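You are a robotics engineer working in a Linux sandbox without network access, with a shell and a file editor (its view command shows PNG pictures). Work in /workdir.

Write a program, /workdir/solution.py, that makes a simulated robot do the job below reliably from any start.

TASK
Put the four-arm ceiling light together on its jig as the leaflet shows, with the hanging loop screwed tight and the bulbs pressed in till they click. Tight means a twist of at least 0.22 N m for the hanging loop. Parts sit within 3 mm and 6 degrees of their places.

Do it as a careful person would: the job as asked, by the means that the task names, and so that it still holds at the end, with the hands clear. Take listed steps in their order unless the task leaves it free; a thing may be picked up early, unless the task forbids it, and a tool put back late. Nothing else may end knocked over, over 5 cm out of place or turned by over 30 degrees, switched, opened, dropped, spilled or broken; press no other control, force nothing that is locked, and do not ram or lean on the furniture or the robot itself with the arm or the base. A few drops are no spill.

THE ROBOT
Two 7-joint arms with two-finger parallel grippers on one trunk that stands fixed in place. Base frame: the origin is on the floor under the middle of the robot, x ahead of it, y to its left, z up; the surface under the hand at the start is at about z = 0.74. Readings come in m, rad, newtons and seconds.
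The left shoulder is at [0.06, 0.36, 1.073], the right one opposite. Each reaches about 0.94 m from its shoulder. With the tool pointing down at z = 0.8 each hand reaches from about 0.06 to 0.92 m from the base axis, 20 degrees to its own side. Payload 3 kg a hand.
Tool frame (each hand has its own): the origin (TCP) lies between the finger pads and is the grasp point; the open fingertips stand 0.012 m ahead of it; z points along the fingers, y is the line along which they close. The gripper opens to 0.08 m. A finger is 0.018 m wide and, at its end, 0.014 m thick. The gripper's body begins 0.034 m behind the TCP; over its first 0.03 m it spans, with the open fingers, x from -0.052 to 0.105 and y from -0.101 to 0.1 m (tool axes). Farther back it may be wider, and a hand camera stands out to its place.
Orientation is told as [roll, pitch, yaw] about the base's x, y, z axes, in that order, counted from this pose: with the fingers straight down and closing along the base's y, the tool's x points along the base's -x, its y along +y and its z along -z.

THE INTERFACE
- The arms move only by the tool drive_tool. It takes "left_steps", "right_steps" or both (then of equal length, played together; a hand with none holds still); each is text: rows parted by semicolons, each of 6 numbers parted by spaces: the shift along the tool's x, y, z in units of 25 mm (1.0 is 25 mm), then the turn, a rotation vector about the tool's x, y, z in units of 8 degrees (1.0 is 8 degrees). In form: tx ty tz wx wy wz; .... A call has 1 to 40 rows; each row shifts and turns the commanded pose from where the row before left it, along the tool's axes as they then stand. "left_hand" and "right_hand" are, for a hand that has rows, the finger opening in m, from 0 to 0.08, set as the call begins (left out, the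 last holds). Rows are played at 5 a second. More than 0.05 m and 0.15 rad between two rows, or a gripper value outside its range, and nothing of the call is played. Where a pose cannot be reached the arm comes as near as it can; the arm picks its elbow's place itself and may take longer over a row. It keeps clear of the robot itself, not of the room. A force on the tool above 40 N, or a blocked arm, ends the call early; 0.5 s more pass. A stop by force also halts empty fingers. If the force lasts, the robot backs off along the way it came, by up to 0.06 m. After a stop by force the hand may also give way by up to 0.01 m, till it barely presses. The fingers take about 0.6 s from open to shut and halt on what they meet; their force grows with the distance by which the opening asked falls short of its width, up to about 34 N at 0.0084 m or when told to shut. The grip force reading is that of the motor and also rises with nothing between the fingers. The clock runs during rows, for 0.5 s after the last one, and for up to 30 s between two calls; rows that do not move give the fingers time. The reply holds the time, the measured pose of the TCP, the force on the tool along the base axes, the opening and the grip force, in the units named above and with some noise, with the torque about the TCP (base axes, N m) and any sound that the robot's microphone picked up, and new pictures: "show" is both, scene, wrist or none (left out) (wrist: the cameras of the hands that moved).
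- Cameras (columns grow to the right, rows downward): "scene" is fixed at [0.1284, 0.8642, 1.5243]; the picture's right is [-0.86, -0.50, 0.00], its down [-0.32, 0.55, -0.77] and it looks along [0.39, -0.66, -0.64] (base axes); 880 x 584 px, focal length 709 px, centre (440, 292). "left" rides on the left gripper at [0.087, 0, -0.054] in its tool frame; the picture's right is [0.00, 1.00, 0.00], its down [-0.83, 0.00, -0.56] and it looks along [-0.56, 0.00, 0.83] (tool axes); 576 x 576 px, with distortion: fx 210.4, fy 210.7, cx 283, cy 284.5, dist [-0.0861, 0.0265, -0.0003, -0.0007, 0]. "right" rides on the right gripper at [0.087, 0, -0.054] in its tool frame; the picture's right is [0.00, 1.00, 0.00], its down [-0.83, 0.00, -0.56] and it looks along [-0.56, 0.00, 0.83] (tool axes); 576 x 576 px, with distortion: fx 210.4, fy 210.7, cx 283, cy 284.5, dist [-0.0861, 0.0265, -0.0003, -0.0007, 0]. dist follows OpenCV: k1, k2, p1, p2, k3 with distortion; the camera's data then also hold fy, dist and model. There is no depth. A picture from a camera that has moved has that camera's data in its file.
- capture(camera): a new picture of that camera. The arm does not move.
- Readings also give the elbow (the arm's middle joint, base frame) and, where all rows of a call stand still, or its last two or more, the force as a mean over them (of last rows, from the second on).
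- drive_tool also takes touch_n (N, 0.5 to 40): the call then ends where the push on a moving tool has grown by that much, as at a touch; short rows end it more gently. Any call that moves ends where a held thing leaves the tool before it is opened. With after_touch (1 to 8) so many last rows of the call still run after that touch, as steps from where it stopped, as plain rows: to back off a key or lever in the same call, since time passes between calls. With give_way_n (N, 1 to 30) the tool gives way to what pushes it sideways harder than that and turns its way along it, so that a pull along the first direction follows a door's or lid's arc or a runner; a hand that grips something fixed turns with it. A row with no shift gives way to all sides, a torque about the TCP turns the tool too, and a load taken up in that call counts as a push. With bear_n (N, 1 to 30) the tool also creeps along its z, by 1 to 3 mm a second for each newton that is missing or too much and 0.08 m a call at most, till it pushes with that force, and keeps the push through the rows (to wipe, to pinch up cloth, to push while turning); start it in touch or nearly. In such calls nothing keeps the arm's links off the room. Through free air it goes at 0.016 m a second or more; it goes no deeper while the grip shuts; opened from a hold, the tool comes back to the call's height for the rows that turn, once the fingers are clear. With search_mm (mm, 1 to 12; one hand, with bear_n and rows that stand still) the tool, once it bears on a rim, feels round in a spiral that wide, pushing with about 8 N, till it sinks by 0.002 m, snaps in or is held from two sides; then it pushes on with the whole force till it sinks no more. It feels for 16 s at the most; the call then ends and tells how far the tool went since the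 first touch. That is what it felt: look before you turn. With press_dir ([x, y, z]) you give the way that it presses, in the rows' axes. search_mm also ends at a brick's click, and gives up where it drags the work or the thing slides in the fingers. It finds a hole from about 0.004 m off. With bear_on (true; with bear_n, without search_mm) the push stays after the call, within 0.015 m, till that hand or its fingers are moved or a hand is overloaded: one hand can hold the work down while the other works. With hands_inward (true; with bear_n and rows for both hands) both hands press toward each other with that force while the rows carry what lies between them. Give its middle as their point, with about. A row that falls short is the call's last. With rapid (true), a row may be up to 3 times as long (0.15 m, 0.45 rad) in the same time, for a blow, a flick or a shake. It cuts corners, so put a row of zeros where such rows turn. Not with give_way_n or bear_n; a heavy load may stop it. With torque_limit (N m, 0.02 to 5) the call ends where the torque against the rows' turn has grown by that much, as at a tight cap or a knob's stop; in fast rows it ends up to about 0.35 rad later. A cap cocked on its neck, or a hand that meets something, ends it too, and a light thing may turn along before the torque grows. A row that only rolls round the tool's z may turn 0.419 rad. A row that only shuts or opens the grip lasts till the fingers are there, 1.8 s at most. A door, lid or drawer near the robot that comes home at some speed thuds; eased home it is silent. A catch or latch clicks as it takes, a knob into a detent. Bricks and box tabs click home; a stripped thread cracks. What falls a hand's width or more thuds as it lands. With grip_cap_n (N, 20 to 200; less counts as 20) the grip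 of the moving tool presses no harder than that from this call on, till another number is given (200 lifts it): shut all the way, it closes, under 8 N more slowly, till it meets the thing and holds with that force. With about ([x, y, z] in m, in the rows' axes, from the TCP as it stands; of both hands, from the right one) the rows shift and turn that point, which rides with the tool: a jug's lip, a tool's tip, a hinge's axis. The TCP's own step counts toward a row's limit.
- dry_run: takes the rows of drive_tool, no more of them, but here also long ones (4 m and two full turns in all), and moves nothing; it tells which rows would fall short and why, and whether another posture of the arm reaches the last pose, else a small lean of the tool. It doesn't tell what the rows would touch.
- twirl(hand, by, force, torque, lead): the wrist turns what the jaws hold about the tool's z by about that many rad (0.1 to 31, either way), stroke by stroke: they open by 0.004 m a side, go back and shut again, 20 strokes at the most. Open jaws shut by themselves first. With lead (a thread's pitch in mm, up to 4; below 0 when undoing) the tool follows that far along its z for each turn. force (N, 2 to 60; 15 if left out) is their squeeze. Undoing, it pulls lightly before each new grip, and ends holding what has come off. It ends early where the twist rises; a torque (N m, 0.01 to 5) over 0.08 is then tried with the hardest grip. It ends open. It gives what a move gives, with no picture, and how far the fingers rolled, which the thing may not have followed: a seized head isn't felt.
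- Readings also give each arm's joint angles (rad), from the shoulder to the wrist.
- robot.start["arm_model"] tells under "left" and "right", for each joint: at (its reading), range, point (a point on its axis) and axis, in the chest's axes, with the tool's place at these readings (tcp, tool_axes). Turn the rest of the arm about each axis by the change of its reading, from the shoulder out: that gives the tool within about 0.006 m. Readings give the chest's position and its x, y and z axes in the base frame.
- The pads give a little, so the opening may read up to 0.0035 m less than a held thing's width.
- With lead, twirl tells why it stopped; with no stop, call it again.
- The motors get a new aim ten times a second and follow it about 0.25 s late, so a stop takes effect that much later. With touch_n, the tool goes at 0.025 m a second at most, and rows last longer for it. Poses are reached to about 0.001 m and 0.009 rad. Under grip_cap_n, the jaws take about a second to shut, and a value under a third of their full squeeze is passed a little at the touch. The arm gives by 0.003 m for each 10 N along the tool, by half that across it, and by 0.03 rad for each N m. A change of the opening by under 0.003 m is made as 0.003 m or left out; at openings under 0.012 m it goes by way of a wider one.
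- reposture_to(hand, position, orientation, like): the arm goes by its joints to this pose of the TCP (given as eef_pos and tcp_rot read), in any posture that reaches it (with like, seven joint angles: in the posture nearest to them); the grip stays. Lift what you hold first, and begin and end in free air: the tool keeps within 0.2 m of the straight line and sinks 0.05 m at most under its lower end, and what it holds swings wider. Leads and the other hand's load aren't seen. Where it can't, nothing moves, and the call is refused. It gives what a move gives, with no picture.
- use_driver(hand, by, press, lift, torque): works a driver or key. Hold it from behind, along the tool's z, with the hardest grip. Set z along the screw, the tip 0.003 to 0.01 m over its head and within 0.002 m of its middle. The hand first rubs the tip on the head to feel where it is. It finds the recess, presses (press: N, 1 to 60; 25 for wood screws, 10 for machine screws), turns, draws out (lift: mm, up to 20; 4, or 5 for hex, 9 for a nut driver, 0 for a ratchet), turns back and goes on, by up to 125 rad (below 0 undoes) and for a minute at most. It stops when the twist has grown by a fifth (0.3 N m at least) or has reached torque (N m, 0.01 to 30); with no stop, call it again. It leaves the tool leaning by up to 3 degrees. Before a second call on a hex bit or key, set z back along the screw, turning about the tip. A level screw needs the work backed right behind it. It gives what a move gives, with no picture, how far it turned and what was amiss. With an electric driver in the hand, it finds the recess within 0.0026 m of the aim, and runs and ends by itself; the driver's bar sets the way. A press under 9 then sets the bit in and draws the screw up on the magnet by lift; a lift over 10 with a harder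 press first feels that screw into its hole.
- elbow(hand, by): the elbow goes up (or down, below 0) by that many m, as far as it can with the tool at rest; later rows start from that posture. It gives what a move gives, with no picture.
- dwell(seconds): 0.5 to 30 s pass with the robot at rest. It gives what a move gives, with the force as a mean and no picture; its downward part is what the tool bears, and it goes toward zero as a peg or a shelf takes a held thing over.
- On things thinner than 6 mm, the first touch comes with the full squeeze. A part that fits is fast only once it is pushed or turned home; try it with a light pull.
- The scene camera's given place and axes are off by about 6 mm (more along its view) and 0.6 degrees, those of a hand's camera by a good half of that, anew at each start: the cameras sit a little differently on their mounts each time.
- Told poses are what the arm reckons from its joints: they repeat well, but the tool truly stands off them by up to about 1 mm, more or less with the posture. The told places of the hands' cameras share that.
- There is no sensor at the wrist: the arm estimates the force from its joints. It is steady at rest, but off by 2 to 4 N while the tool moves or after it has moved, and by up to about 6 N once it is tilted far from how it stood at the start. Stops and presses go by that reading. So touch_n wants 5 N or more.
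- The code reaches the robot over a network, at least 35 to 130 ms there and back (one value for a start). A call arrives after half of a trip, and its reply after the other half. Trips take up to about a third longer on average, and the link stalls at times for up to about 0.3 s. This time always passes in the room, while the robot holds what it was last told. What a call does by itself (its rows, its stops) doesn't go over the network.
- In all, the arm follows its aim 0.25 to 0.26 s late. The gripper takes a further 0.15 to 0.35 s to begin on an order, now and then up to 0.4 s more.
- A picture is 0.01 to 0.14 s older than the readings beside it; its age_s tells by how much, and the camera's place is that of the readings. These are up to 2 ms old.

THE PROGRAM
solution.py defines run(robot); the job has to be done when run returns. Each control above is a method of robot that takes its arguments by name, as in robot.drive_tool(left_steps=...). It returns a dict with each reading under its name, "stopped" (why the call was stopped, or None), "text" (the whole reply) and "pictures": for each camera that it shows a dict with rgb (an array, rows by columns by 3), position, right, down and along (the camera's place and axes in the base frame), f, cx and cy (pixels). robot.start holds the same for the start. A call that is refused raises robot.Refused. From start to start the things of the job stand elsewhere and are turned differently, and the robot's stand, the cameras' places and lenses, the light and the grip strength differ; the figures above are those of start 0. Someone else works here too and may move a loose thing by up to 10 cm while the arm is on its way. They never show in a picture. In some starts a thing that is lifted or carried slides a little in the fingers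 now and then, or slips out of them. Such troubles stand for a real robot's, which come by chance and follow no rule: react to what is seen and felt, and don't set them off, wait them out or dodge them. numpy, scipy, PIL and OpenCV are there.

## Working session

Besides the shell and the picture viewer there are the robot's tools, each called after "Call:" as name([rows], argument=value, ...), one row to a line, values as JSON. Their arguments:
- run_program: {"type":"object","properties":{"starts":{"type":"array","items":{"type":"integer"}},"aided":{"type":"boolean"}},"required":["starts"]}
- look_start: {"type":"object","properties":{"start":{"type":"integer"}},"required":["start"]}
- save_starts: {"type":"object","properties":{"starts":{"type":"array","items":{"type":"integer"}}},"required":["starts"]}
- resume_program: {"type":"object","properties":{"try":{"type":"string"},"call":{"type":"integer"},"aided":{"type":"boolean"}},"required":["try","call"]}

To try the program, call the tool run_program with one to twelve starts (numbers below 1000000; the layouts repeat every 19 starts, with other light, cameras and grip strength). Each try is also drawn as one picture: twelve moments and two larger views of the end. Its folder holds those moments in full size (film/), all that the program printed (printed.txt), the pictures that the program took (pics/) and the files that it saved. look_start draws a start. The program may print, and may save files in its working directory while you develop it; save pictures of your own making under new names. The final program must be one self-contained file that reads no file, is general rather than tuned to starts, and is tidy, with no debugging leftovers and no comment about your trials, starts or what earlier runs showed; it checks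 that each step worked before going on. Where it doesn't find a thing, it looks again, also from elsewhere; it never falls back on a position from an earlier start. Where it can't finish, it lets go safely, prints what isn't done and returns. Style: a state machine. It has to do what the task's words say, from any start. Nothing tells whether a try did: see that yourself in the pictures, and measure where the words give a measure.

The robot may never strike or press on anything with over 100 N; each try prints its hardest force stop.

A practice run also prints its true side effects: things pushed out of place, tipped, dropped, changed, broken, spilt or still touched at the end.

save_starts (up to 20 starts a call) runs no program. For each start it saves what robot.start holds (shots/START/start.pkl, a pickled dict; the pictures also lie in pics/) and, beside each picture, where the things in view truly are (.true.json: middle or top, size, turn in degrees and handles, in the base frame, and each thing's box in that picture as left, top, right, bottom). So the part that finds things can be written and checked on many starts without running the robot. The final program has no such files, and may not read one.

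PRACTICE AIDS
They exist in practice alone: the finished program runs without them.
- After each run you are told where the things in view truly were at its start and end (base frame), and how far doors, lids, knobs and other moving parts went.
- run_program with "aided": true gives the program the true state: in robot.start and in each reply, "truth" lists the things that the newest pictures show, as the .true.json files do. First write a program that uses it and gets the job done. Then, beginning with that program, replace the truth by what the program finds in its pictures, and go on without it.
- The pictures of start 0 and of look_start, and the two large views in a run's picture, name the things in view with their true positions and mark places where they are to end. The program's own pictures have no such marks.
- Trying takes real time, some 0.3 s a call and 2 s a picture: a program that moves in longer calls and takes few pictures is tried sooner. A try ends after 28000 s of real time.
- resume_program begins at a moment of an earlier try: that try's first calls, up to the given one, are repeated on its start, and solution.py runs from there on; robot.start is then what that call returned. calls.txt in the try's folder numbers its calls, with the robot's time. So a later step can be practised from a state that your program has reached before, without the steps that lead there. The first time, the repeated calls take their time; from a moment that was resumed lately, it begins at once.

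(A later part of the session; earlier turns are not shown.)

```bash
cd /workdir; cat dev/rl.py dev/env.py dev/sum.py dev/lg.sh dev/u1.py; ls runs | tail -15; df -h /workdir | tail -1; du -sh runs
```

```text
exec(open('/workdir/dev/env.py').read())
def looks(run):
    out={};d=glob.glob(f'/workdir/runs/{run}')[0];f=open(d+'/looks.pkl','rb')
    while True:
        try:r=pickle.load(f)
        except EOFError:break
        r['dir']=d;out[r['call']]=r
    pics=[p for p in sorted(glob.glob(d+'/pics/*.png'),key=lambda p:int(os.path.basename(p).split('_')[0])) if 'scene' not in p]
    pos=np.array([json.load(open(p[:-3]+'json'))['position'] for p in pics]);k=0
    for r in out.values():
        while k<len(pics) and np.abs(pos[k]-r['pic']['position']).max()>1e-6:k+=1
        r['file']=pics[k] if k<len(pics) else None;k+=1
    return out
def view_of(r):
    return View(dict(r['pic'],rgb=np.array(Image.open(r['file']).convert('RGB'))),r['tool'],r['opening'],r['mount'])
def crop(v,point,half=0.05,size=430):
    d=np.linalg.norm(point-v.eye);uv=v.project(np.array([point]))[0];h=half*v.focal[0]/d
    z=size/2/h;M=np.array([[z,0,size/2-uv[0]*z],[0,z,size/2-uv[1]*z]])
    return Image.fromarray(cv2.warpAffine(v.rgb,M,(size,size),flags=cv2.INTER_CUBIC)).rotate(180)
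def devmod():
    g=globals()
    exec(compile(open('/workdir/src/z_run.py').read(),'z_run','exec'),g)
    src=open('/workdir/dev/hooks.py').read()
    exec(src[:src.index('class Spy')].replace("open('log.txt','a')","sys.stdout"),g)
def ck(run,call):
    fs=glob.glob(f'/workdir/runs/{run}/ck/*.ck');f=max((f for f in fs if int(os.path.basename(f).split('_')[0])<=call),key=lambda f:int(os.path.basename(f).split('_')[0]))
    return load(open(f,'rb').read(),None)
devmod()
import glob,pickle,time,sys,os,json
for _f in sorted(glob.glob('/workdir/src/[a-y]_*.py')): exec(compile(open(_f).read(),_f,'exec'))
from PIL import Image,ImageDraw
np.set_printoptions(precision=2,suppress=True,linewidth=200)
def tool_of(r,side):
    a=r[side+'_tcp_rot'];return pose(r[side+'_eef_pos'],tool_rotation(a[2],a[1],a[0]))
def survey(n,cal=True):
    st,o=pickle.load(open(glob.glob(f'/workdir/runs/00[567]_start{n}/survey.pkl')[0],'rb'))
    cf=f'/workdir/dev/cal{n}.pkl';C=pickle.load(open(cf,'rb')) if cal and os.path.exists(cf) else {}
    vs={s:[View(r['pictures'][s],tool_of(r,s),r[s+'_width'],C[s] if C else np.eye(4)) for r in o if r['side']==s] for s in SIDES}
    T={}
    for r in [st]+o:
        for t in r['truth']:T[(t['name'],tuple(np.round(t['centre'],2)))]=t
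    return st,vs,list(T.values())
def truth_pose(t):
    c=np.array(t['centre']);y=t['yaw']*DEG;k=t['name'].split()[1]
    if k=='arm':return k,pose(np.r_[(c+level(y)*0.04375)[:2],BENCH],turn(Z*y))
    if k=='bulb':
        R=turn(Z*(y-math.pi/2))@turn(Y*t['tilt']*DEG);return k,pose(c-R[:,2]*.028,R)
    return k,pose(np.r_[c[:2],BENCH])
def sheet(ims,out='/workdir/dev/a.png',W=1750):
    x=y=h=0;pos=[];ims=[Image.fromarray(i) if isinstance(i,np.ndarray) else i for i in ims]
    for i in ims:
        if x+i.width>W:x=0;y+=h;h=0
        pos.append((x,y));x+=i.width+4;h=max(h,i.height+4)
    im=Image.new('RGB',(W,y+h))
    for i,p in zip(ims,pos):im.paste(i,p)
    im.save(out)
def overlay(items,v,size=430,pad=8,flip=True,focus=None):
    """items: (shape, world pose)"""
    uvs=[]
    for S,T in items:
        p,t=S.outline(apply(inverse(T),v.eye),max(1.0*MM,np.linalg.norm(T[:3,3]-v.eye)/150));uv=v.project(apply(T,p));uvs.append(uv[v.shows(uv)])
    uv=uvs[0] if focus is None else v.project(np.array(focus))
    if len(uv)==0:return Image.new('RGB',(20,20))
    lo=np.clip(uv.min(0)-pad,0,575);hi=np.clip(uv.max(0)+pad,0,575);z=size/max(max(hi-lo),1)
    M=np.array([[z,0,-lo[0]*z],[0,z,-lo[1]*z]]);im=cv2.warpAffine(v.rgb,M,tuple(np.maximum((hi-lo)*z,2).astype(int)),flags=cv2.INTER_CUBIC)
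    for k,uv in enumerate(uvs):
        for u in (uv-lo)*z:cv2.circle(im,tuple(np.round(u).astype(int)),1,[(0,255,255),(255,0,255),(0,255,0)][k%3],-1)
    im=Image.fromarray(im)
    return im.rotate(180) if flip else im
SH={'arm':ARM,'column':COLUMN,'dish':DISH,'tube':TUBE,'bulb':BULB,'loop':LOOP}
def saved(run):
    S=pickle.load(open(glob.glob(f'/workdir/runs/{run}*/saved.pkl')[0],'rb'))
    def f(v):return [f(x) for x in v] if isinstance(v,list) else View(*v['view']) if isinstance(v,dict) and 'view' in v else v
    return {k:f(v) for k,v in S.items()}
import sys,glob,re
v='-v' in sys.argv
for a in [a for a in sys.argv[1:] if a[0]!='-']:
  for d in sorted(glob.glob(f'/workdir/runs/{a}*' if 'start' not in a else f'/workdir/runs/{a}'),key=lambda d:int(d.split('start')[1])):
    try:L=open(d+'/log.txt').read().split('\n')
    except OSError:continue
    mv=[l for l in L if 'MOVE' in l]
    print('==',d.split('/')[-1],len(mv),'moves',sum('ASIDE' in l for l in mv),'aside',sum('snap' in l for l in L),'snaps',L[-2][:70])
    st='';cur=''
    for l in L:
        m=re.match(r'\[ *(\d+) +(\d+)\] (.*)',l)
        if not m:
            if l:print('      ',l[:160])
            continue
        c,t,b=m.groups();b=re.sub(r' +',' ',b.strip());show=False
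        if b.isupper() and b.replace('_','').isalpha():
            show=(b in('SEARCH','SURVEY') and st!='') or (b=='CHOOSE' and st in('APPROACH','GRASP')) or (b=='CARRY' and st in('INSERT','CARRY'));st=b
        elif b.startswith('MOVE'):
            cur=b;show=v
        elif b.startswith('!'):show='snap' not in b and 'torque grew' not in b;b=b[:130]
        elif b.startswith(('PRINT','ROUTE','REFUSED','Traceback','NOTE')):show='put together' not in b
        elif b.startswith('missing'):show='{} cal 2' not in b
        elif b.startswith(('support','hold','seat')):
            s=re.search(r'sup (\d\.\d+)|\] (\d\.\d+|None)',b);x=s.group(1) or s.group(2);show=(x=='None' or float(x)<0.42) and st not in('SEARCH','SURVEY')
        if show:
            if cur and not v:print('   >',re.sub(r' cpu.*| aside 0| skew 0| open \d+','',cur));cur=''
            print('    ',c,st[:5].lower(),b[:150])
# usage: lg.sh RUN FROM TO  (log)   |  lg.sh RUN FROM TO m (moves)
if [ -z "$4" ]; then awk -v a=$2 -v b=$3 '{c=substr($0,2,4)+0} c>=a&&c<=b' /workdir/runs/$1/log.txt | sed -e 's/  */ /g' | cut -c1-165
else awk -v a=$2 -v b=$3 '{c=substr($0,2,4)+0} c>=a&&c<=b' /workdir/runs/$1/moves.txt | sed -e 's/ q \[[^]]*\]//; s/  */ /g; s/; the commanded.*//; s/stopped in row/STOP/; s/the force on the tool changed by as much as was asked/touch/; s/drive //' | cut -c1-200; fi
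exec(open('/workdir/dev/rl.py').read())
L=looks('025_start4');job,state,c=ck('025_start4',54);print(state,c,job.spot)
views=[view_of(L[c]) for c in (57,59,61,64,67,70)]
known=job.bench.things
low,high=job.spot[:2]-.17,job.spot[:2]+.17
lay=Layers(views,low,high,known)
for rest in RESTS:
    if rest.shape is LOOP:
        for place,sc in sorted(lay.matches(rest),key=lambda m:-m[1])[:4]:
            t=Thing(rest,place);ok=verified(t,views,known,rest.spins);print(rest.slack,apply(place,LOOP.middle)*1e3,round(sc,2),'->',t.middle*1e3,round(t.score,2))
# free fit
others=around(known,np.array([.63,.195,.75]));best=(None,0)
for yaw in (135,150,165):
  for roll in (-25,0,25):
    P=RESTS[9].at([.631,.195],(yaw+90-180)*DEG)@pose(rotation=turn(Z*roll*DEG))
    for k in range(2):
        m=apply(P,LOOP.middle);P,s=measure(LOOP,P,views[:4],shifts(*np.eye(3)*2*MM)+turns(m,*np.eye(3)*8*DEG),others)
    print(yaw,roll,round(s,2),apply(P,LOOP.middle)*1e3,P[:3,2].round(2),np.degrees(np.arcsin(P[2,0])),np.degrees(np.arccos(P[2,2])))
    if s>best[1]:best=(P,s)
ims=[overlay([(LOOP,best[0])],v,280,12) for v in views]
import copy
for v in views:
    w=copy.copy(v);w.rgb=np.ascontiguousarray(v.colours[...,:3]*v.beside(known)[...,None]+(1-v.beside(known)[...,None])*60).astype(np.uint8);ims.append(crop(w,apply(best[0],LOOP.middle),.045,280))
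sheet(ims)
020_start0
021_start0
022_start0
023_start0
024_start0
024_start1
025_start10
025_start2
025_start3
025_start4
025_start5
025_start6
025_start7
025_start8
025_start9
/dev/vda        252G  3.0G   79G   4% /
1.5G	runs
```

```bash
cd /workdir; python dev/sum.py 025 | cut -c1-220
```

```text
== 025_start2 24 moves 6 aside 3 snaps [ 573   1708] END real 1564 cpu 114 mem 302
   > MOVE left LOOP [597.5 435.9 747.6] cost 0.7 along 8 pitch 45 yaw -154 -> SEAT [699.5 129.9 884. ]
     253 tight NOTE tight True idle 0.1
   > MOVE left DISH [742. 380.7 747.1] cost 0.4 along 17 pitch 0 yaw -135 -> SEAT [618.1 48.7 804. ]
     277 inser hold True sup 0.37 moved [ 1.6 -0.2 1.7] [0.2 0.2 0. ] ERR [2.4 0.8 2.5] tilt 0.2/0
     280 inser hold True sup 0.37 moved [-0. -0.4 -0.3] [ 0.1 -0. 0. ] ERR [2. 1. 2.5] tilt 0.2/0
     283 inser ! ['the left tool went since the first touch: [0.0022, 0.0002, 0.0001]', 'stopped in row 2 (left hand): it sank and bears again, o
   > MOVE right TUBE [ 669.9 -303.9 760.6] cost 1.1 along 34 pitch 20 yaw 60 -> ASIDE [ 560. -220. 740.]
     378 carry ! ['stopped in row 9 (right hand): the held thing left the tool; the commanded pose is now the measured one']
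     378 carry ROUTE FAILED right [ 560. -220. 804.4] stopped in row 9 (right hand): the held thing left the tool; the commanded pose is now the measured one
     379 carry PRINT The candle tube slipped out of the fingers.
     380 searc SEARCH
   > MOVE right BULB [ 650. -143.6 752.2] cost 0.7 along 29 pitch 35 yaw -25 -> SEAT [618.1 48.7 839.5]
     427 inser ! ['the right tool went since the first touch: [-0.0005, -0.0037, 0.001]', 'stopped in row 2 (right hand): it sank and bears again
   > MOVE left BULB [ 643.3 -136.5 752.2] cost 0.6 along 29 pitch 45 yaw -152 -> SEAT [781. 211.1 839.5]
     567 inspe support BULB [616.6 49.9 870.9] 0.3 ERR [ -3.4 -162. 1.8] tilt 0.9/0
     573 finis PRINT Not done: 1 x bulb not heard to click.
== 025_start3 24 moves 6 aside 4 snaps [ 565   1618] END real 1500 cpu 118 mem 299
   > MOVE left LOOP [660. 260. 746.8] cost 0.3 along 8 pitch 45 yaw 88 -> SEAT [ 650.8 -120.1 884. ]
     208 inser ! ['the left tool went since the first touch: [0.0003, 0.0002, 0.0]', 'stopped in row 2 (left hand): it sank and bears again, or i
     300 tight NOTE tight True idle 0.19
   > MOVE right BULB [ 805.8 -434.9 752.6] cost 2.0 along 29 pitch 35 yaw -154 -> SEAT [ 732.1 -201.4 839.5]
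     464 appro support BULB [ 729.2 -406.2 752.5] None ERR [-77.9 28.1 0.6] tilt 92.9/94
   > MOVE right BULB [ 663.9 -344.6 752.4] cost 3.0 along 29 pitch 35 yaw -23 -> SEAT [569.5 -38.8 839.5]
     486 appro support BULB [ 729.2 -406.2 752.5] None ERR [ 65.1 -61.9 0.6] tilt 92.9/94
== 025_start4 10 moves 6 aside 0 snaps [ 291   1069] END real 863 cpu 111 mem 302
   > MOVE left LOOP [617.1 216.4 747.2] cost 12.6 along 24 skew 90 pitch 45 yaw 41 -> ASIDE [368.4 160.2 752.7]
     52 carry ! ['heard: thud', 'stopped in row 8 (left hand): the held thing left the tool; the commanded pose is now the measured one']
     52 carry ROUTE FAILED left [379.8 140.3 787.2] stopped in row 8 (left hand): the held thing left the tool; the commanded pose is now the measured one
     53 carry PRINT The hanging loop slipped out of the fingers.
     54 searc SEARCH
     70 searc missing {'LOOP': 1} cal 2 cpu 14.9
     70 surve SURVEY
   > MOVE left ARM [588.6 513.5 777.5] cost 0.5 along 66 pitch 0 yaw 45 -> SEAT [731.7 211.4 775. ]
     199 carry ! ['heard: thud', 'stopped in row 16 (left hand): the held thing left the tool; the commanded pose is now the measured one']
     199 carry ROUTE FAILED left [731.8 211.4 882.9] stopped in row 16 (left hand): the held thing left the tool; the commanded pose is now the measured one
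     200 carry PRINT The arm slipped out of the fingers.
     201 searc SEARCH
   > MOVE left ARM [619.6 359.4 750.9] cost 5.9 along 62 pitch 0 yaw -60 -> ASIDE [639.2 414.4 751.9]
     246 surve SURVEY
     291 finis PRINT Not done: 1 x arm not fitted; 1 x column not fitted; 1 x hanging loop not fitted; 4 x dish not fitted; 4 x candle tube not fitted; 4 x bulb not 
== 025_start5 25 moves 5 aside 4 snaps [ 593   1824] END real 1641 cpu 122 mem 298
   > MOVE left LOOP [452.3 332. 747.7] cost 0.5 along 8 pitch 45 yaw 84 -> SEAT [ 651.9 -121.3 884. ]
     190 inser ! ['the left tool went since the first touch: [-0.0006, 0.0005, 0.0001]', 'stopped in row 2 (left hand): it sank and bears again, 
     278 tight NOTE tight True idle -0.01
   > MOVE right DISH [ 861.3 -439.1 747.1] cost 1.7 along 17 pitch 20 yaw -120 -> SEAT [733.4 -40.2 804. ]
     329 appro support BULB [ 788.3 -427. 752.2] None ERR [ 1.4 -3.1 0.2] tilt 91.7/94
     333 choos CHOOSE
   > MOVE right DISH [ 861.2 -438.5 747.1] cost 2.2 along 17 pitch -20 yaw 30 -> SEAT [733.4 -40.2 804. ]
     335 appro support DISH [ 861.2 -438.5 747.1] 0.08 ERR [-50.8 48.5 0. ] tilt 0.0/0
     335 searc SEARCH
   > MOVE right DISH [ 912.3 -489.5 747.1] cost 2.4 along 17 pitch 35 yaw -195 -> SEAT [733.4 -40.2 804. ]
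     344 appro support BULB [ 829. -527.3 752. ] None ERR [ 1.1 -2.3 0. ] tilt 92.3/94
   > MOVE left TUBE [ 475.5 -237.5 760.6] cost 0.7 along 34 pitch 0 yaw -15 -> SEAT [570.8 -39.8 808. ]
     423 inser ! ['the left tool went since the first touch: [-0.0016, 0.0011, -0.0413]', 'stopped in row 2 (left hand): it sank and bears again,
   > MOVE right BULB [ 640.7 -322.2 752.7] cost 0.4 along 29 pitch 35 yaw -90 -> SEAT [ 733. -202.9 839.5]
     482 inser ! ['the right tool went since the first touch: [-0.0016, -0.0021, -0.0088]', 'stopped in row 2 (right hand): it sank and bears aga
== 025_start6 21 moves 3 aside 3 snaps [ 532   1552] END real 1425 cpu 102 mem 297
   > MOVE left LOOP [420.3 320.2 747.2] cost 0.5 along 8 pitch 45 yaw 59 -> SEAT [650.6 180.7 884. ]
     247 tight NOTE tight True idle 0.01
   > MOVE left TUBE [ 562.3 -125.3 760.6] cost 0.4 along 34 pitch 0 yaw -210 -> SEAT [732. 99.4 808. ]
     337 inser ! ['the left tool went since the first touch: [-0.0009, -0.0006, 0.0]', 'stopped in row 2 (left hand): it sank and bears again, or
   > MOVE right TUBE [ 706.4 -292.5 760.6] cost 0.7 along 34 pitch 20 yaw 90 -> SEAT [569.2 261.9 808. ]
     378 relea seat sup 0.40 moved [-0.9 -0.6 0. ] [ 0. 0. -0.] [568.3 261.3 808. ]
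   > MOVE right TUBE [ 843.2 -135.2 760.6] cost 0.8 along 34 pitch -20 yaw 60 -> SEAT [569.3 99.3 808. ]
     393 inser ! ['the right tool went since the first touch: [0.0005, -0.0024, -0.0422]', 'stopped in row 2 (right hand): it sank and bears agai
   > MOVE right BULB [616.9 -26.1 753.3] cost 0.5 along 29 pitch 45 yaw -71 -> SEAT [732. 99.4 839.5]
     429 inser hold True sup 0.40 moved [-1.7 -0.3 -0.9] [ 0.4 -2.5 0. ] ERR [-0.7 -1.9 0.3] tilt 2.8/3
     429 inser seat sup 0.39 moved [-2.6 -0.9 0.2] [ 0. 0. -0.5] [729.4 98.5 839.7]
     434 inser ! ['the right tool went since the first touch: [0.0002, -0.0028, -0.0089]', 'stopped in row 2 (right hand): it sank and bears agai
   > MOVE left BULB [ 478.9 -121.1 752.3] cost 1.0 along 29 pitch 45 yaw -151 -> SEAT [731.9 262. 839.5]
     532 finis PRINT Not done: 1 x bulb not heard to click.
== 025_start7 7 moves 3 aside 0 snaps [ 195    721] END real 632 cpu 79 mem 302
   > MOVE right DISH [645.5 56.6 747.1] cost 4.7 along 0 aside 26 pitch 12 yaw 60 -> ASIDE [380. 280. 740.]
     48 grasp PRINT The dish slipped out of the fingers.
     49 searc SEARCH
     50 searc ! ['heard: thud']
   > MOVE left ARM [879.5 334. 777.5] cost 1.3 along 66 pitch -35 yaw -45 -> SEAT [ 569.4 -101.4 775. ]
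     141 carry ! ['heard: thud', 'stopped in row 5 (left hand): the held thing left the tool; the commanded pose is now the measured one']
     141 carry ROUTE FAILED left [ 568.9 -101.7 883.2] stopped in row 5 (left hand): the held thing left the tool; the commanded pose is now the measured one
     142 carry PRINT The arm slipped out of the fingers.
     143 searc SEARCH
     149 surve SURVEY
     195 finis PRINT Not done: 1 x arm not fitted; 1 x column not fitted; 1 x hanging loop not fitted; 4 x dish not fitted; 4 x candle tube not fitted; 4 x bulb not 
== 025_start8 26 moves 8 aside 4 snaps [ 618   1929] END real 1691 cpu 111 mem 298
   > MOVE right DISH [769.9 -52.2 747.1] cost 4.2 along 17 pitch -20 yaw 60 -> ASIDE [440. 260. 740.]
     49 choos CHOOSE
   > MOVE right DISH [769.9 -52.6 747.1] cost 4.1 along 0 aside -26 pitch 12 yaw -60 -> ASIDE [ 740. -120. 740.]
     51 appro support DISH [769.9 -52.6 747.1] 0.13 ERR [14.9 62.4 0. ] tilt 0.0/0
     51 searc SEARCH
   > MOVE left LOOP [620.5 379.4 747.4] cost 0.3 along 8 pitch 45 yaw 30 -> SEAT [749.6 31.5 884. ]
     210 inser ! ['the left tool went since the first touch: [-0.0011, 0.0005, 0.0002]', 'stopped in row 2 (left hand): it sank and bears again, 
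     302 tight NOTE tight True idle -0.06
   > MOVE right DISH [ 755.1 -114.6 747.1] cost 1.0 along 17 pitch 20 yaw -75 -> SEAT [831. -49.7 804. ]
     375 inser hold True sup 0.41 moved [0. 0.2 0.3] [-0.2 -0.2 -0. ] ERR [ 0.1 0.7 -0.4] tilt 0.5/0
   > MOVE right TUBE [ 588.1 -415.2 760.6] cost 0.5 along 34 pitch 20 yaw 0 -> SEAT [668.4 -49.9 808. ]
     395 inser ! ['the right tool went since the first touch: [-0.0008, -0.0014, 0.0]', 'stopped in row 2 (right hand): it sank and bears again, 
== 025_start9 89 moves 4 aside 0 snaps [1604   3335] END real 2981 cpu 215 mem 302
   > MOVE right COLUMN [667.3 77.1 782.5] cost 0.7 along 79 pitch 0 yaw -225 -> SEAT [649.6 -19.5 799. ]
     180 inser seat sup 0.39 moved [-0.3 0.2 0. ] [ 0. 0. -0.1] [649.3 -19.3 799. ]
   > MOVE left LOOP [740.1 260.1 747.6] cost 0.5 along 8 pitch 45 yaw -240 -> SEAT [649.6 -19.5 884. ]
     305 tight NOTE tight True idle -0.05
   > MOVE right BULB [ 485.2 -407.6 752. ] cost 0.7 along 29 pitch 35 yaw -56 -> SEAT [ 568.2 -100.8 839.5]
     450 inser hold True sup 0.38 moved [-7. 0.9 3.9] [-0.5 -1.2 0. ] ERR [-5.2 6.2 1.8] tilt 1.3/2
     453 inser hold True sup 0.41 moved [ 0. 0.4 -0. ] [-0.3 0.7 0. ] ERR [-5.6 5.6 0.5] tilt 0.9/3
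     456 inser ! ['the right tool went since the first touch: [-0.003, 0.0044, -0.0091]', 'stopped in row 2 (right hand): it sank and bears again
   > MOVE left BULB [ 377.6 -338.5 753. ] cost 0.6 along 29 pitch 45 yaw -195 -> SEAT [568.4 61.9 839.5]
     484 carry ! ['left hand out of reach, approached as far as the arm can: row 4 (row 4: the arm would meet the other arm; short by 0.018 m and
     484 carry ROUTE FAILED left [570.6 65.5 897.4] out of reach
     486 carry ! ['left hand out of reach, approached as far as the arm can: row 1 (row 1: the arm would meet the other arm; short by 0.021 m and
     486 carry ROUTE FAILED left [570.6 65.5 897.4] out of reach
     486 carry CARRY
   > MOVE left BULB [ 377.1 -339.6 752.1] cost 0.4 along 29 pitch 45 yaw -195 -> SEAT [568.4 61.9 839.5]
     500 carry ! ['left hand out of reach, approached as far as the arm can: row 4 (row 4: the arm would meet the other arm; short by 0.024 m and
     500 carry ROUTE FAILED left [571.4 67. 896.8] out of reach
     502 carry ! ['left hand out of reach, approached as far as the arm can: row 1 (row 1: the arm would meet the other arm; short by 0.021 m and
     502 carry ROUTE FAILED left [571.4 67. 896.8] out of reach
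     502 carry CARRY
   > MOVE left BULB [ 377.3 -339.9 752.1] cost 0.4 along 29 pitch 45 yaw -195 -> SEAT [568.4 61.9 839.5]
     516 carry ! ['left hand out of reach, approached as far as the arm can: row 4 (row 4: the arm would meet the other arm; short by 0.017 m and
     516 carry ROUTE FAILED left [571.1 66.6 896.4] out of reach
     518 carry ! ['left hand out of reach, approached as far as the arm can: row 1 (row 1: the arm would meet the other arm; short by 0.021 m and
     518 carry ROUTE FAILED left [571.1 66.6 896.4] out of reach
     518 carry CARRY
   > MOVE left BULB [ 377. -339.8 752.1] cost 0.4 along 29 pitch 45 yaw -195 -> SEAT [568.4 61.9 839.5]
     532 carry ! ['left hand out of reach, approached as far as the arm can: row 4 (row 4: the arm would meet the other arm; short by 0.018 m and
     532 carry ROUTE FAILED left [570.9 66.2 897.7] out of reach
     534 carry ! ['left hand out of reach, approached as far as the arm can: row 1 (row 1: the arm would meet the other arm; short by 0.021 m and
     534 carry ROUTE FAILED left [570.9 66.2 897.7] out of reach
     534 carry CARRY
   > MOVE left BULB [ 377.5 -340.4 752.1] cost 0.4 along 29 pitch 45 yaw -195 -> SEAT [568.4 61.9 839.5]
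     548 carry ! ['left hand out of reach, approached as far as the arm can: row 4 (row 4: the arm would meet the other arm; short by 0.018 m and
     548 carry ROUTE FAILED left [571. 66.4 896.9] out of reach
     550 carry ! ['left hand out of reach, approached as far as the arm can: row 1 (row 1: the arm would meet the other arm; short by 0.021 m and
     550 carry ROUTE FAILED left [571. 66.4 896.9] out of reach
     550 carry CARRY
   > MOVE left BULB [ 378.1 -340.8 752. ] cost 0.4 along 29 pitch 45 yaw -195 -> SEAT [568.4 61.9 839.5]
     564 carry ! ['left hand out of reach, approached as far as the arm can: row 4 (row 4: the arm would meet the other arm; short by 0.016 m and
     564 carry ROUTE FAILED left [571.2 66.8 896.3] out of reach
     566 carry ! ['left hand out of reach, approached as far as the arm can: row 1 (row 1: the arm would meet the other arm; short by 0.021 m and
     566 carry ROUTE FAILED left [571.2 66.8 896.3] out of reach
     566 carry CARRY
   > MOVE left BULB [ 378.8 -340.8 752. ] cost 0.4 along 29 pitch 45 yaw -194 -> SEAT [568.4 61.9 839.5]
     580 carry ! ['left hand out of reach, approached as far as the arm can: row 4 (row 4: the arm would meet the other arm; short by 0.016 m and
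     580 carry ROUTE FAILED left [571.3 66.9 896.4] out of reach
     582 carry ! ['left hand out of reach, approached as far as the arm can: row 1 (row 1: the arm would meet the other arm; short by 0.021 m and
     582 carry ROUTE FAILED left [571.3 66.9 896.4] out of reach
     582 carry CARRY
   > MOVE left BULB [ 378.8 -340.1 751.9] cost 0.4 along 29 pitch 45 yaw -195 -> SEAT [568.4 61.9 839.5]
     596 carry ! ['left hand out of reach, approached as far as the arm can: row 4 (row 4: the arm would meet the other arm; short by 0.023 m and
     596 carry ROUTE FAILED left [571.4 67.2 897.1] out of reach
     598 carry ! ['left hand out of reach, approached as far as the arm can: row 1 (row 1: the arm would meet the other arm; short by 0.021 m and
     598 carry ROUTE FAILED left [571.4 67.2 897.1] out of reach
     598 carry CARRY
   > MOVE left BULB [ 378.6 -340.7 752.1] cost 0.4 along 29 pitch 45 yaw -195 -> SEAT [568.4 61.9 839.5]
     612 carry ! ['left hand out of reach, approached as far as the arm can: row 4 (row 4: the arm would meet the other arm; short by 0.014 m and
     612 carry ROUTE FAILED left [571. 66.3 896.3] out of reach
     614 carry ! ['left hand out of reach, approached as far as the arm can: row 1 (row 1: the arm would meet the other arm; short by 0.021 m and
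     614 carry ROUTE FAILED left [571. 66.3 896.3] out of reach
     614 carry CARRY
   > MOVE left BULB [ 378.6 -341.3 752.3] cost 0.4 along 29 pitch 45 yaw -195 -> SEAT [568.4 61.9 839.5]
     628 carry ! ['left hand out of reach, approached as far as the arm can: row 4 (row 4: the arm would meet the other arm; short by 0.016 m and
< truncated lines 163-383 >
...68.4 61.9 839.5]
     1220 carry ! ['left hand out of reach, approached as far as the arm can: row 4 (row 4: the arm would meet the other arm; short by 0.02 m and 
     1220 carry ROUTE FAILED left [571.5 67.2 896.7] out of reach
     1222 carry ! ['left hand out of reach, approached as far as the arm can: row 1 (row 1: the arm would meet the other arm; short by 0.021 m and
     1222 carry ROUTE FAILED left [571.5 67.2 896.7] out of reach
     1222 carry CARRY
   > MOVE left BULB [ 375.1 -348.9 752.1] cost 0.4 along 29 pitch 45 yaw -196 -> SEAT [568.4 61.9 839.5]
     1236 carry ! ['left hand out of reach, approached as far as the arm can: row 4 (row 4: the arm would meet the other arm; short by 0.018 m and
     1236 carry ROUTE FAILED left [571. 66.5 896.9] out of reach
     1238 carry ! ['left hand out of reach, approached as far as the arm can: row 1 (row 1: the arm would meet the other arm; short by 0.021 m and
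     1238 carry ROUTE FAILED left [571. 66.5 896.9] out of reach
     1238 carry CARRY
   > MOVE left BULB [ 376. -349.3 752.3] cost 0.4 along 29 pitch 45 yaw -196 -> SEAT [568.4 61.9 839.5]
     1252 carry ! ['left hand out of reach, approached as far as the arm can: row 4 (row 4: the arm would meet the other arm; short by 0.017 m and
     1252 carry ROUTE FAILED left [570.9 66.2 896.2] out of reach
     1254 carry ! ['left hand out of reach, approached as far as the arm can: row 1 (row 1: the arm would meet the other arm; short by 0.021 m and
     1254 carry ROUTE FAILED left [570.9 66.2 896.2] out of reach
     1254 carry CARRY
   > MOVE left BULB [ 375.9 -349.5 752.4] cost 0.4 along 29 pitch 45 yaw -196 -> SEAT [568.4 61.9 839.5]
     1268 carry ! ['left hand out of reach, approached as far as the arm can: row 4 (row 4: the arm would meet the other arm; short by 0.024 m and
     1268 carry ROUTE FAILED left [570.9 66.3 896.3] out of reach
     1270 carry ! ['left hand out of reach, approached as far as the arm can: row 1 (row 1: the arm would meet the other arm; short by 0.021 m and
     1270 carry ROUTE FAILED left [570.9 66.3 896.3] out of reach
     1270 carry CARRY
   > MOVE left BULB [ 376.2 -349.5 752.1] cost 0.4 along 29 pitch 45 yaw -196 -> SEAT [568.4 61.9 839.5]
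     1284 carry ! ['left hand out of reach, approached as far as the arm can: row 4 (row 4: the arm would meet the other arm; short by 0.023 m and
     1284 carry ROUTE FAILED left [571.3 66.9 896. ] out of reach
     1286 carry ! ['left hand out of reach, approached as far as the arm can: row 1 (row 1: the arm would meet the other arm; short by 0.021 m and
     1286 carry ROUTE FAILED left [571.3 66.9 896. ] out of reach
     1286 carry CARRY
   > MOVE left BULB [ 375.9 -350. 752. ] cost 0.4 along 29 pitch 45 yaw -196 -> SEAT [568.4 61.9 839.5]
     1300 carry ! ['left hand out of reach, approached as far as the arm can: row 4 (row 4: the arm would meet the other arm; short by 0.024 m and
     1300 carry ROUTE FAILED left [571.1 66.6 897.3] out of reach
     1302 carry ! ['left hand out of reach, approached as far as the arm can: row 1 (row 1: the arm would meet the other arm; short by 0.021 m and
     1302 carry ROUTE FAILED left [571.1 66.6 897.3] out of reach
     1302 carry CARRY
   > MOVE left BULB [ 375.8 -350.4 752. ] cost 0.4 along 29 pitch 45 yaw -196 -> SEAT [568.4 61.9 839.5]
     1316 carry ! ['left hand out of reach, approached as far as the arm can: row 4 (row 4: the arm would meet the other arm; short by 0.017 m and
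     1316 carry ROUTE FAILED left [571.2 66.6 896.3] out of reach
     1318 carry ! ['left hand out of reach, approached as far as the arm can: row 1 (row 1: the arm would meet the other arm; short by 0.02 m and 
     1318 carry ROUTE FAILED left [571.2 66.6 896.3] out of reach
     1318 carry CARRY
   > MOVE left BULB [ 376. -350.5 752.1] cost 0.4 along 29 pitch 45 yaw -196 -> SEAT [568.4 61.9 839.5]
     1332 carry ! ['left hand out of reach, approached as far as the arm can: row 4 (row 4: the arm would meet the other arm; short by 0.016 m and
     1332 carry ROUTE FAILED left [570.9 66.3 895.9] out of reach
     1334 carry ! ['left hand out of reach, approached as far as the arm can: row 1 (row 1: the arm would meet the other arm; short by 0.021 m and
     1334 carry ROUTE FAILED left [570.9 66.3 895.9] out of reach
     1334 carry CARRY
   > MOVE left BULB [ 376.9 -350.4 752.1] cost 0.4 along 29 pitch 45 yaw -196 -> SEAT [568.4 61.9 839.5]
     1348 carry ! ['left hand out of reach, approached as far as the arm can: row 4 (row 4: the arm would meet the other arm; short by 0.016 m and
     1348 carry ROUTE FAILED left [571.1 66.6 897.2] out of reach
     1350 carry ! ['left hand out of reach, approached as far as the arm can: row 1 (row 1: the arm would meet the other arm; short by 0.021 m and
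     1350 carry ROUTE FAILED left [571.1 66.6 897.2] out of reach
     1350 carry CARRY
   > MOVE left BULB [ 377.1 -351.3 752.1] cost 0.4 along 29 pitch 45 yaw -196 -> SEAT [568.4 61.9 839.5]
     1364 carry ! ['left hand out of reach, approached as far as the arm can: row 4 (row 4: the arm would meet the other arm; short by 0.014 m and
     1364 carry ROUTE FAILED left [571. 66.3 897.2] out of reach
     1366 carry ! ['left hand out of reach, approached as far as the arm can: row 1 (row 1: the arm would meet the other arm; short by 0.021 m and
     1366 carry ROUTE FAILED left [571. 66.3 897.2] out of reach
     1366 carry CARRY
   > MOVE left BULB [ 377.6 -352. 752.3] cost 0.4 along 29 pitch 45 yaw -196 -> SEAT [568.4 61.9 839.5]
     1380 carry ! ['left hand out of reach, approached as far as the arm can: row 4 (row 4: the arm would meet the other arm; short by 0.014 m and
     1380 carry ROUTE FAILED left [571.2 66.6 896.7] out of reach
     1382 carry ! ['left hand out of reach, approached as far as the arm can: row 1 (row 1: the arm would meet the other arm; short by 0.021 m and
     1382 carry ROUTE FAILED left [571.2 66.6 896.7] out of reach
     1382 carry CARRY
   > MOVE left BULB [ 377.4 -351.8 752.1] cost 0.4 along 29 pitch 45 yaw -196 -> SEAT [568.4 61.9 839.5]
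     1396 carry ! ['left hand out of reach, approached as far as the arm can: row 4 (row 4: the arm would meet the other arm; short by 0.014 m and
     1396 carry ROUTE FAILED left [571.1 66.6 896.6] out of reach
     1398 carry ! ['left hand out of reach, approached as far as the arm can: row 1 (row 1: the arm would meet the other arm; short by 0.021 m and
     1398 carry ROUTE FAILED left [571.1 66.6 896.6] out of reach
     1398 carry CARRY
   > MOVE left BULB [ 376.6 -351.6 751.9] cost 0.4 along 29 pitch 45 yaw -196 -> SEAT [568.4 61.9 839.5]
     1412 carry ! ['left hand out of reach, approached as far as the arm can: row 4 (row 4: the arm would meet the other arm; short by 0.023 m and
     1412 carry ROUTE FAILED left [571.5 67.3 897. ] out of reach
     1414 carry ! ['left hand out of reach, approached as far as the arm can: row 1 (row 1: the arm would meet the other arm; short by 0.021 m and
     1414 carry ROUTE FAILED left [571.5 67.3 897. ] out of reach
     1414 carry CARRY
   > MOVE left BULB [ 377.3 -350.9 752. ] cost 0.4 along 29 pitch 45 yaw -195 -> SEAT [568.4 61.9 839.5]
     1428 carry ! ['left hand out of reach, approached as far as the arm can: row 4 (row 4: the arm would meet the other arm; short by 0.014 m and
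     1428 carry ROUTE FAILED left [571.1 66.6 896.5] out of reach
     1430 carry ! ['left hand out of reach, approached as far as the arm can: row 1 (row 1: the arm would meet the other arm; short by 0.021 m and
     1430 carry ROUTE FAILED left [571.1 66.6 896.5] out of reach
     1430 carry CARRY
   > MOVE left BULB [ 377.5 -351.2 752.1] cost 0.4 along 29 pitch 45 yaw -196 -> SEAT [568.4 61.9 839.5]
     1444 carry ! ['left hand out of reach, approached as far as the arm can: row 4 (row 4: the arm would meet the other arm; short by 0.014 m and
     1444 carry ROUTE FAILED left [571. 66.3 896.8] out of reach
     1446 carry ! ['left hand out of reach, approached as far as the arm can: row 1 (row 1: the arm would meet the other arm; short by 0.02 m and 
     1446 carry ROUTE FAILED left [571. 66.3 896.8] out of reach
     1446 carry CARRY
   > MOVE left BULB [ 378.3 -350.8 752.2] cost 0.4 along 29 pitch 45 yaw -197 -> SEAT [568.4 61.9 839.5]
     1460 carry ! ['left hand out of reach, approached as far as the arm can: row 4 (row 4: the arm would meet the other arm; short by 0.011 m and
     1460 carry ROUTE FAILED left [571. 66.4 896.9] out of reach
     1462 carry ! ['left hand out of reach, approached as far as the arm can: row 1 (row 1: the arm would meet the other arm; short by 0.021 m and
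     1462 carry ROUTE FAILED left [571. 66.4 896.9] out of reach
     1462 carry CARRY
   > MOVE left BULB [ 378.2 -351.4 752.3] cost 0.4 along 29 pitch 45 yaw -197 -> SEAT [568.4 61.9 839.5]
     1476 carry ! ['left hand out of reach, approached as far as the arm can: row 4 (row 4: the arm would meet the other arm; short by 0.013 m and
     1476 carry ROUTE FAILED left [571.3 66.9 896.9] out of reach
     1478 carry ! ['left hand out of reach, approached as far as the arm can: row 1 (row 1: the arm would meet the other arm; short by 0.021 m and
     1478 carry ROUTE FAILED left [571.3 66.9 896.9] out of reach
     1478 carry CARRY
   > MOVE left BULB [ 378.2 -352.3 752. ] cost 0.4 along 29 pitch 45 yaw -196 -> SEAT [568.4 61.9 839.5]
     1492 carry ! ['left hand out of reach, approached as far as the arm can: row 4 (row 4: the arm would meet the other arm; short by 0.014 m and
     1492 carry ROUTE FAILED left [571.3 66.9 897. ] out of reach
     1494 carry ! ['left hand out of reach, approached as far as the arm can: row 1 (row 1: the arm would meet the other arm; short by 0.021 m and
     1494 carry ROUTE FAILED left [571.3 66.9 897. ] out of reach
     1494 carry CARRY
   > MOVE left BULB [ 378.8 -352.5 752. ] cost 0.4 along 29 pitch 45 yaw -196 -> SEAT [568.4 61.9 839.5]
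     1508 carry ! ['left hand out of reach, approached as far as the arm can: row 4 (row 4: the arm would meet the other arm; short by 0.018 m and
     1508 carry ROUTE FAILED left [571.4 67.2 897. ] out of reach
     1510 carry ! ['left hand out of reach, approached as far as the arm can: row 1 (row 1: the arm would meet the other arm; short by 0.021 m and
     1510 carry ROUTE FAILED left [571.4 67.2 897. ] out of reach
     1510 carry CARRY
   > MOVE left BULB [ 379. -352.1 752.1] cost 0.4 along 29 pitch 45 yaw -197 -> SEAT [568.4 61.9 839.5]
     1524 carry ! ['left hand out of reach, approached as far as the arm can: row 4 (row 4: the arm would meet the other arm; short by 0.011 m and
     1524 carry ROUTE FAILED left [571.5 67.3 896.6] out of reach
     1526 carry ! ['left hand out of reach, approached as far as the arm can: row 1 (row 1: the arm would meet the other arm; short by 0.021 m and
     1526 carry ROUTE FAILED left [571.5 67.3 896.6] out of reach
     1526 carry CARRY
   > MOVE left BULB [ 379.2 -352.6 752. ] cost 0.4 along 29 pitch 45 yaw -196 -> SEAT [568.4 61.9 839.5]
     1540 carry ! ['left hand out of reach, approached as far as the arm can: row 4 (row 4: the arm would meet the other arm; short by 0.018 m and
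     1540 carry ROUTE FAILED left [571.1 66.6 896.8] out of reach
     1542 carry ! ['left hand out of reach, approached as far as the arm can: row 1 (row 1: the arm would meet the other arm; short by 0.021 m and
     1542 carry ROUTE FAILED left [571.1 66.6 896.8] out of reach
     1542 carry CARRY
   > MOVE left BULB [ 378.5 -353.5 752. ] cost 0.4 along 29 pitch 45 yaw -197 -> SEAT [568.4 61.9 839.5]
     1556 carry ! ['left hand out of reach, approached as far as the arm can: row 4 (row 4: the arm would meet the other arm; short by 0.01 m and 
     1556 carry ROUTE FAILED left [571.4 67.2 896.3] out of reach
     1558 carry ! ['left hand out of reach, approached as far as the arm can: row 1 (row 1: the arm would meet the other arm; short by 0.021 m and
     1558 carry ROUTE FAILED left [571.4 67.2 896.3] out of reach
     1558 carry CARRY
   > MOVE left BULB [ 377.8 -353.8 752.1] cost 0.4 along 29 pitch 45 yaw -197 -> SEAT [568.4 61.9 839.5]
     1572 carry ! ['left hand out of reach, approached as far as the arm can: row 4 (row 4: the arm would meet the other arm; short by 0.013 m and
     1572 carry ROUTE FAILED left [571.2 66.7 896.9] out of reach
     1574 carry ! ['left hand out of reach, approached as far as the arm can: row 1 (row 1: the arm would meet the other arm; short by 0.021 m and
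     1574 carry ROUTE FAILED left [571.2 66.7 896.9] out of reach
     1574 carry CARRY
   > MOVE left BULB [ 377.3 -354.3 752.1] cost 0.4 along 29 pitch 45 yaw -197 -> SEAT [568.4 61.9 839.5]
     1588 carry ! ['left hand out of reach, approached as far as the arm can: row 4 (row 4: the arm would meet the other arm; short by 0.016 m and
     1588 carry ROUTE FAILED left [571.6 67.4 897.6] out of reach
     1590 carry ! ['left hand out of reach, approached as far as the arm can: row 1 (row 1: the arm would meet the other arm; short by 0.021 m and
     1590 carry ROUTE FAILED left [571.6 67.4 897.6] out of reach
     1590 carry CARRY
     1604 finis PRINT Not done: 3 x bulb not fitted; 1 x bulb not heard to click.
== 025_start10 25 moves 5 aside 3 snaps [ 593   1796] END real 1585 cpu 113 mem 299
   > MOVE right BULB [ 732. -192.7 752.7] cost 4.4 along 29 skew 90 pitch 20 yaw -97 -> ASIDE [440. 69.1 752.3]
     59 appro support TUBE [ 662.6 -243.9 760.6] None ERR [ 0.6 -0.9 0.5] tilt 0.0/0
   > MOVE right COLUMN [574.8 276. 782.5] cost 0.5 along 79 pitch 20 yaw -165 -> SEAT [700.7 -70.8 799. ]
     168 choos CHOOSE
   > MOVE right COLUMN [575.3 274.5 782.5] cost 0.5 along 79 pitch -20 yaw 90 -> SEAT [700.7 -70.8 799. ]
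     170 appro support COLUMN [575.3 274.5 782.5] 0.12 ERR [-21.7 -47.5 -0.5] tilt 0.0/0
     170 searc SEARCH
   > MOVE left COLUMN [597.1 320.8 782.5] cost 0.7 along 79 pitch 20 yaw 0 -> SEAT [700.7 -70.8 799. ]
     189 inser seat sup 0.39 moved [-0.7 0.7 -0. ] [0. 0. 0.1] [700. -70.1 799. ]
     191 inser seat sup 0.37 moved [-0.2 0.7 0. ] [0. 0. 0.2] [700.5 -70.1 799. ]
     196 relea seat sup 0.40 moved [-0.2 1.2 -0.1] [ 0. 0. -0.1] [700.4 -69.5 798.9]
   > MOVE left LOOP [543. 141.6 747.8] cost 0.4 along 8 pitch 45 yaw 40 -> SEAT [700.7 -70.8 884. ]
     299 tight NOTE tight True idle -0.04
   > MOVE right TUBE [ 597.9 -338. 760.6] cost 0.5 along 34 pitch 20 yaw 60 -> SEAT [ 619.4 -152.1 808. ]
     435 appro support BULB [ 584.6 -268. 752.7] None ERR [ 0.5 -1.6 0.8] tilt 93.8/94
   > MOVE right BULB [ 493.7 -266.9 752.7] cost 0.6 along 29 pitch 35 yaw -129 -> SEAT [ 619.4 -152.1 839.5]
     482 inser ! ['the right tool went since the first touch: [-0.0017, 0.0028, -0.0081]', 'stopped in row 2 (right hand): it sank and bears agai
   > MOVE left BULB [ 399.3 -300.2 752.3] cost 0.6 along 29 pitch 45 yaw -180 -> SEAT [619.4 10.5 839.5]
     593 finis PRINT Not done: 1 x bulb not heard to click.
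```

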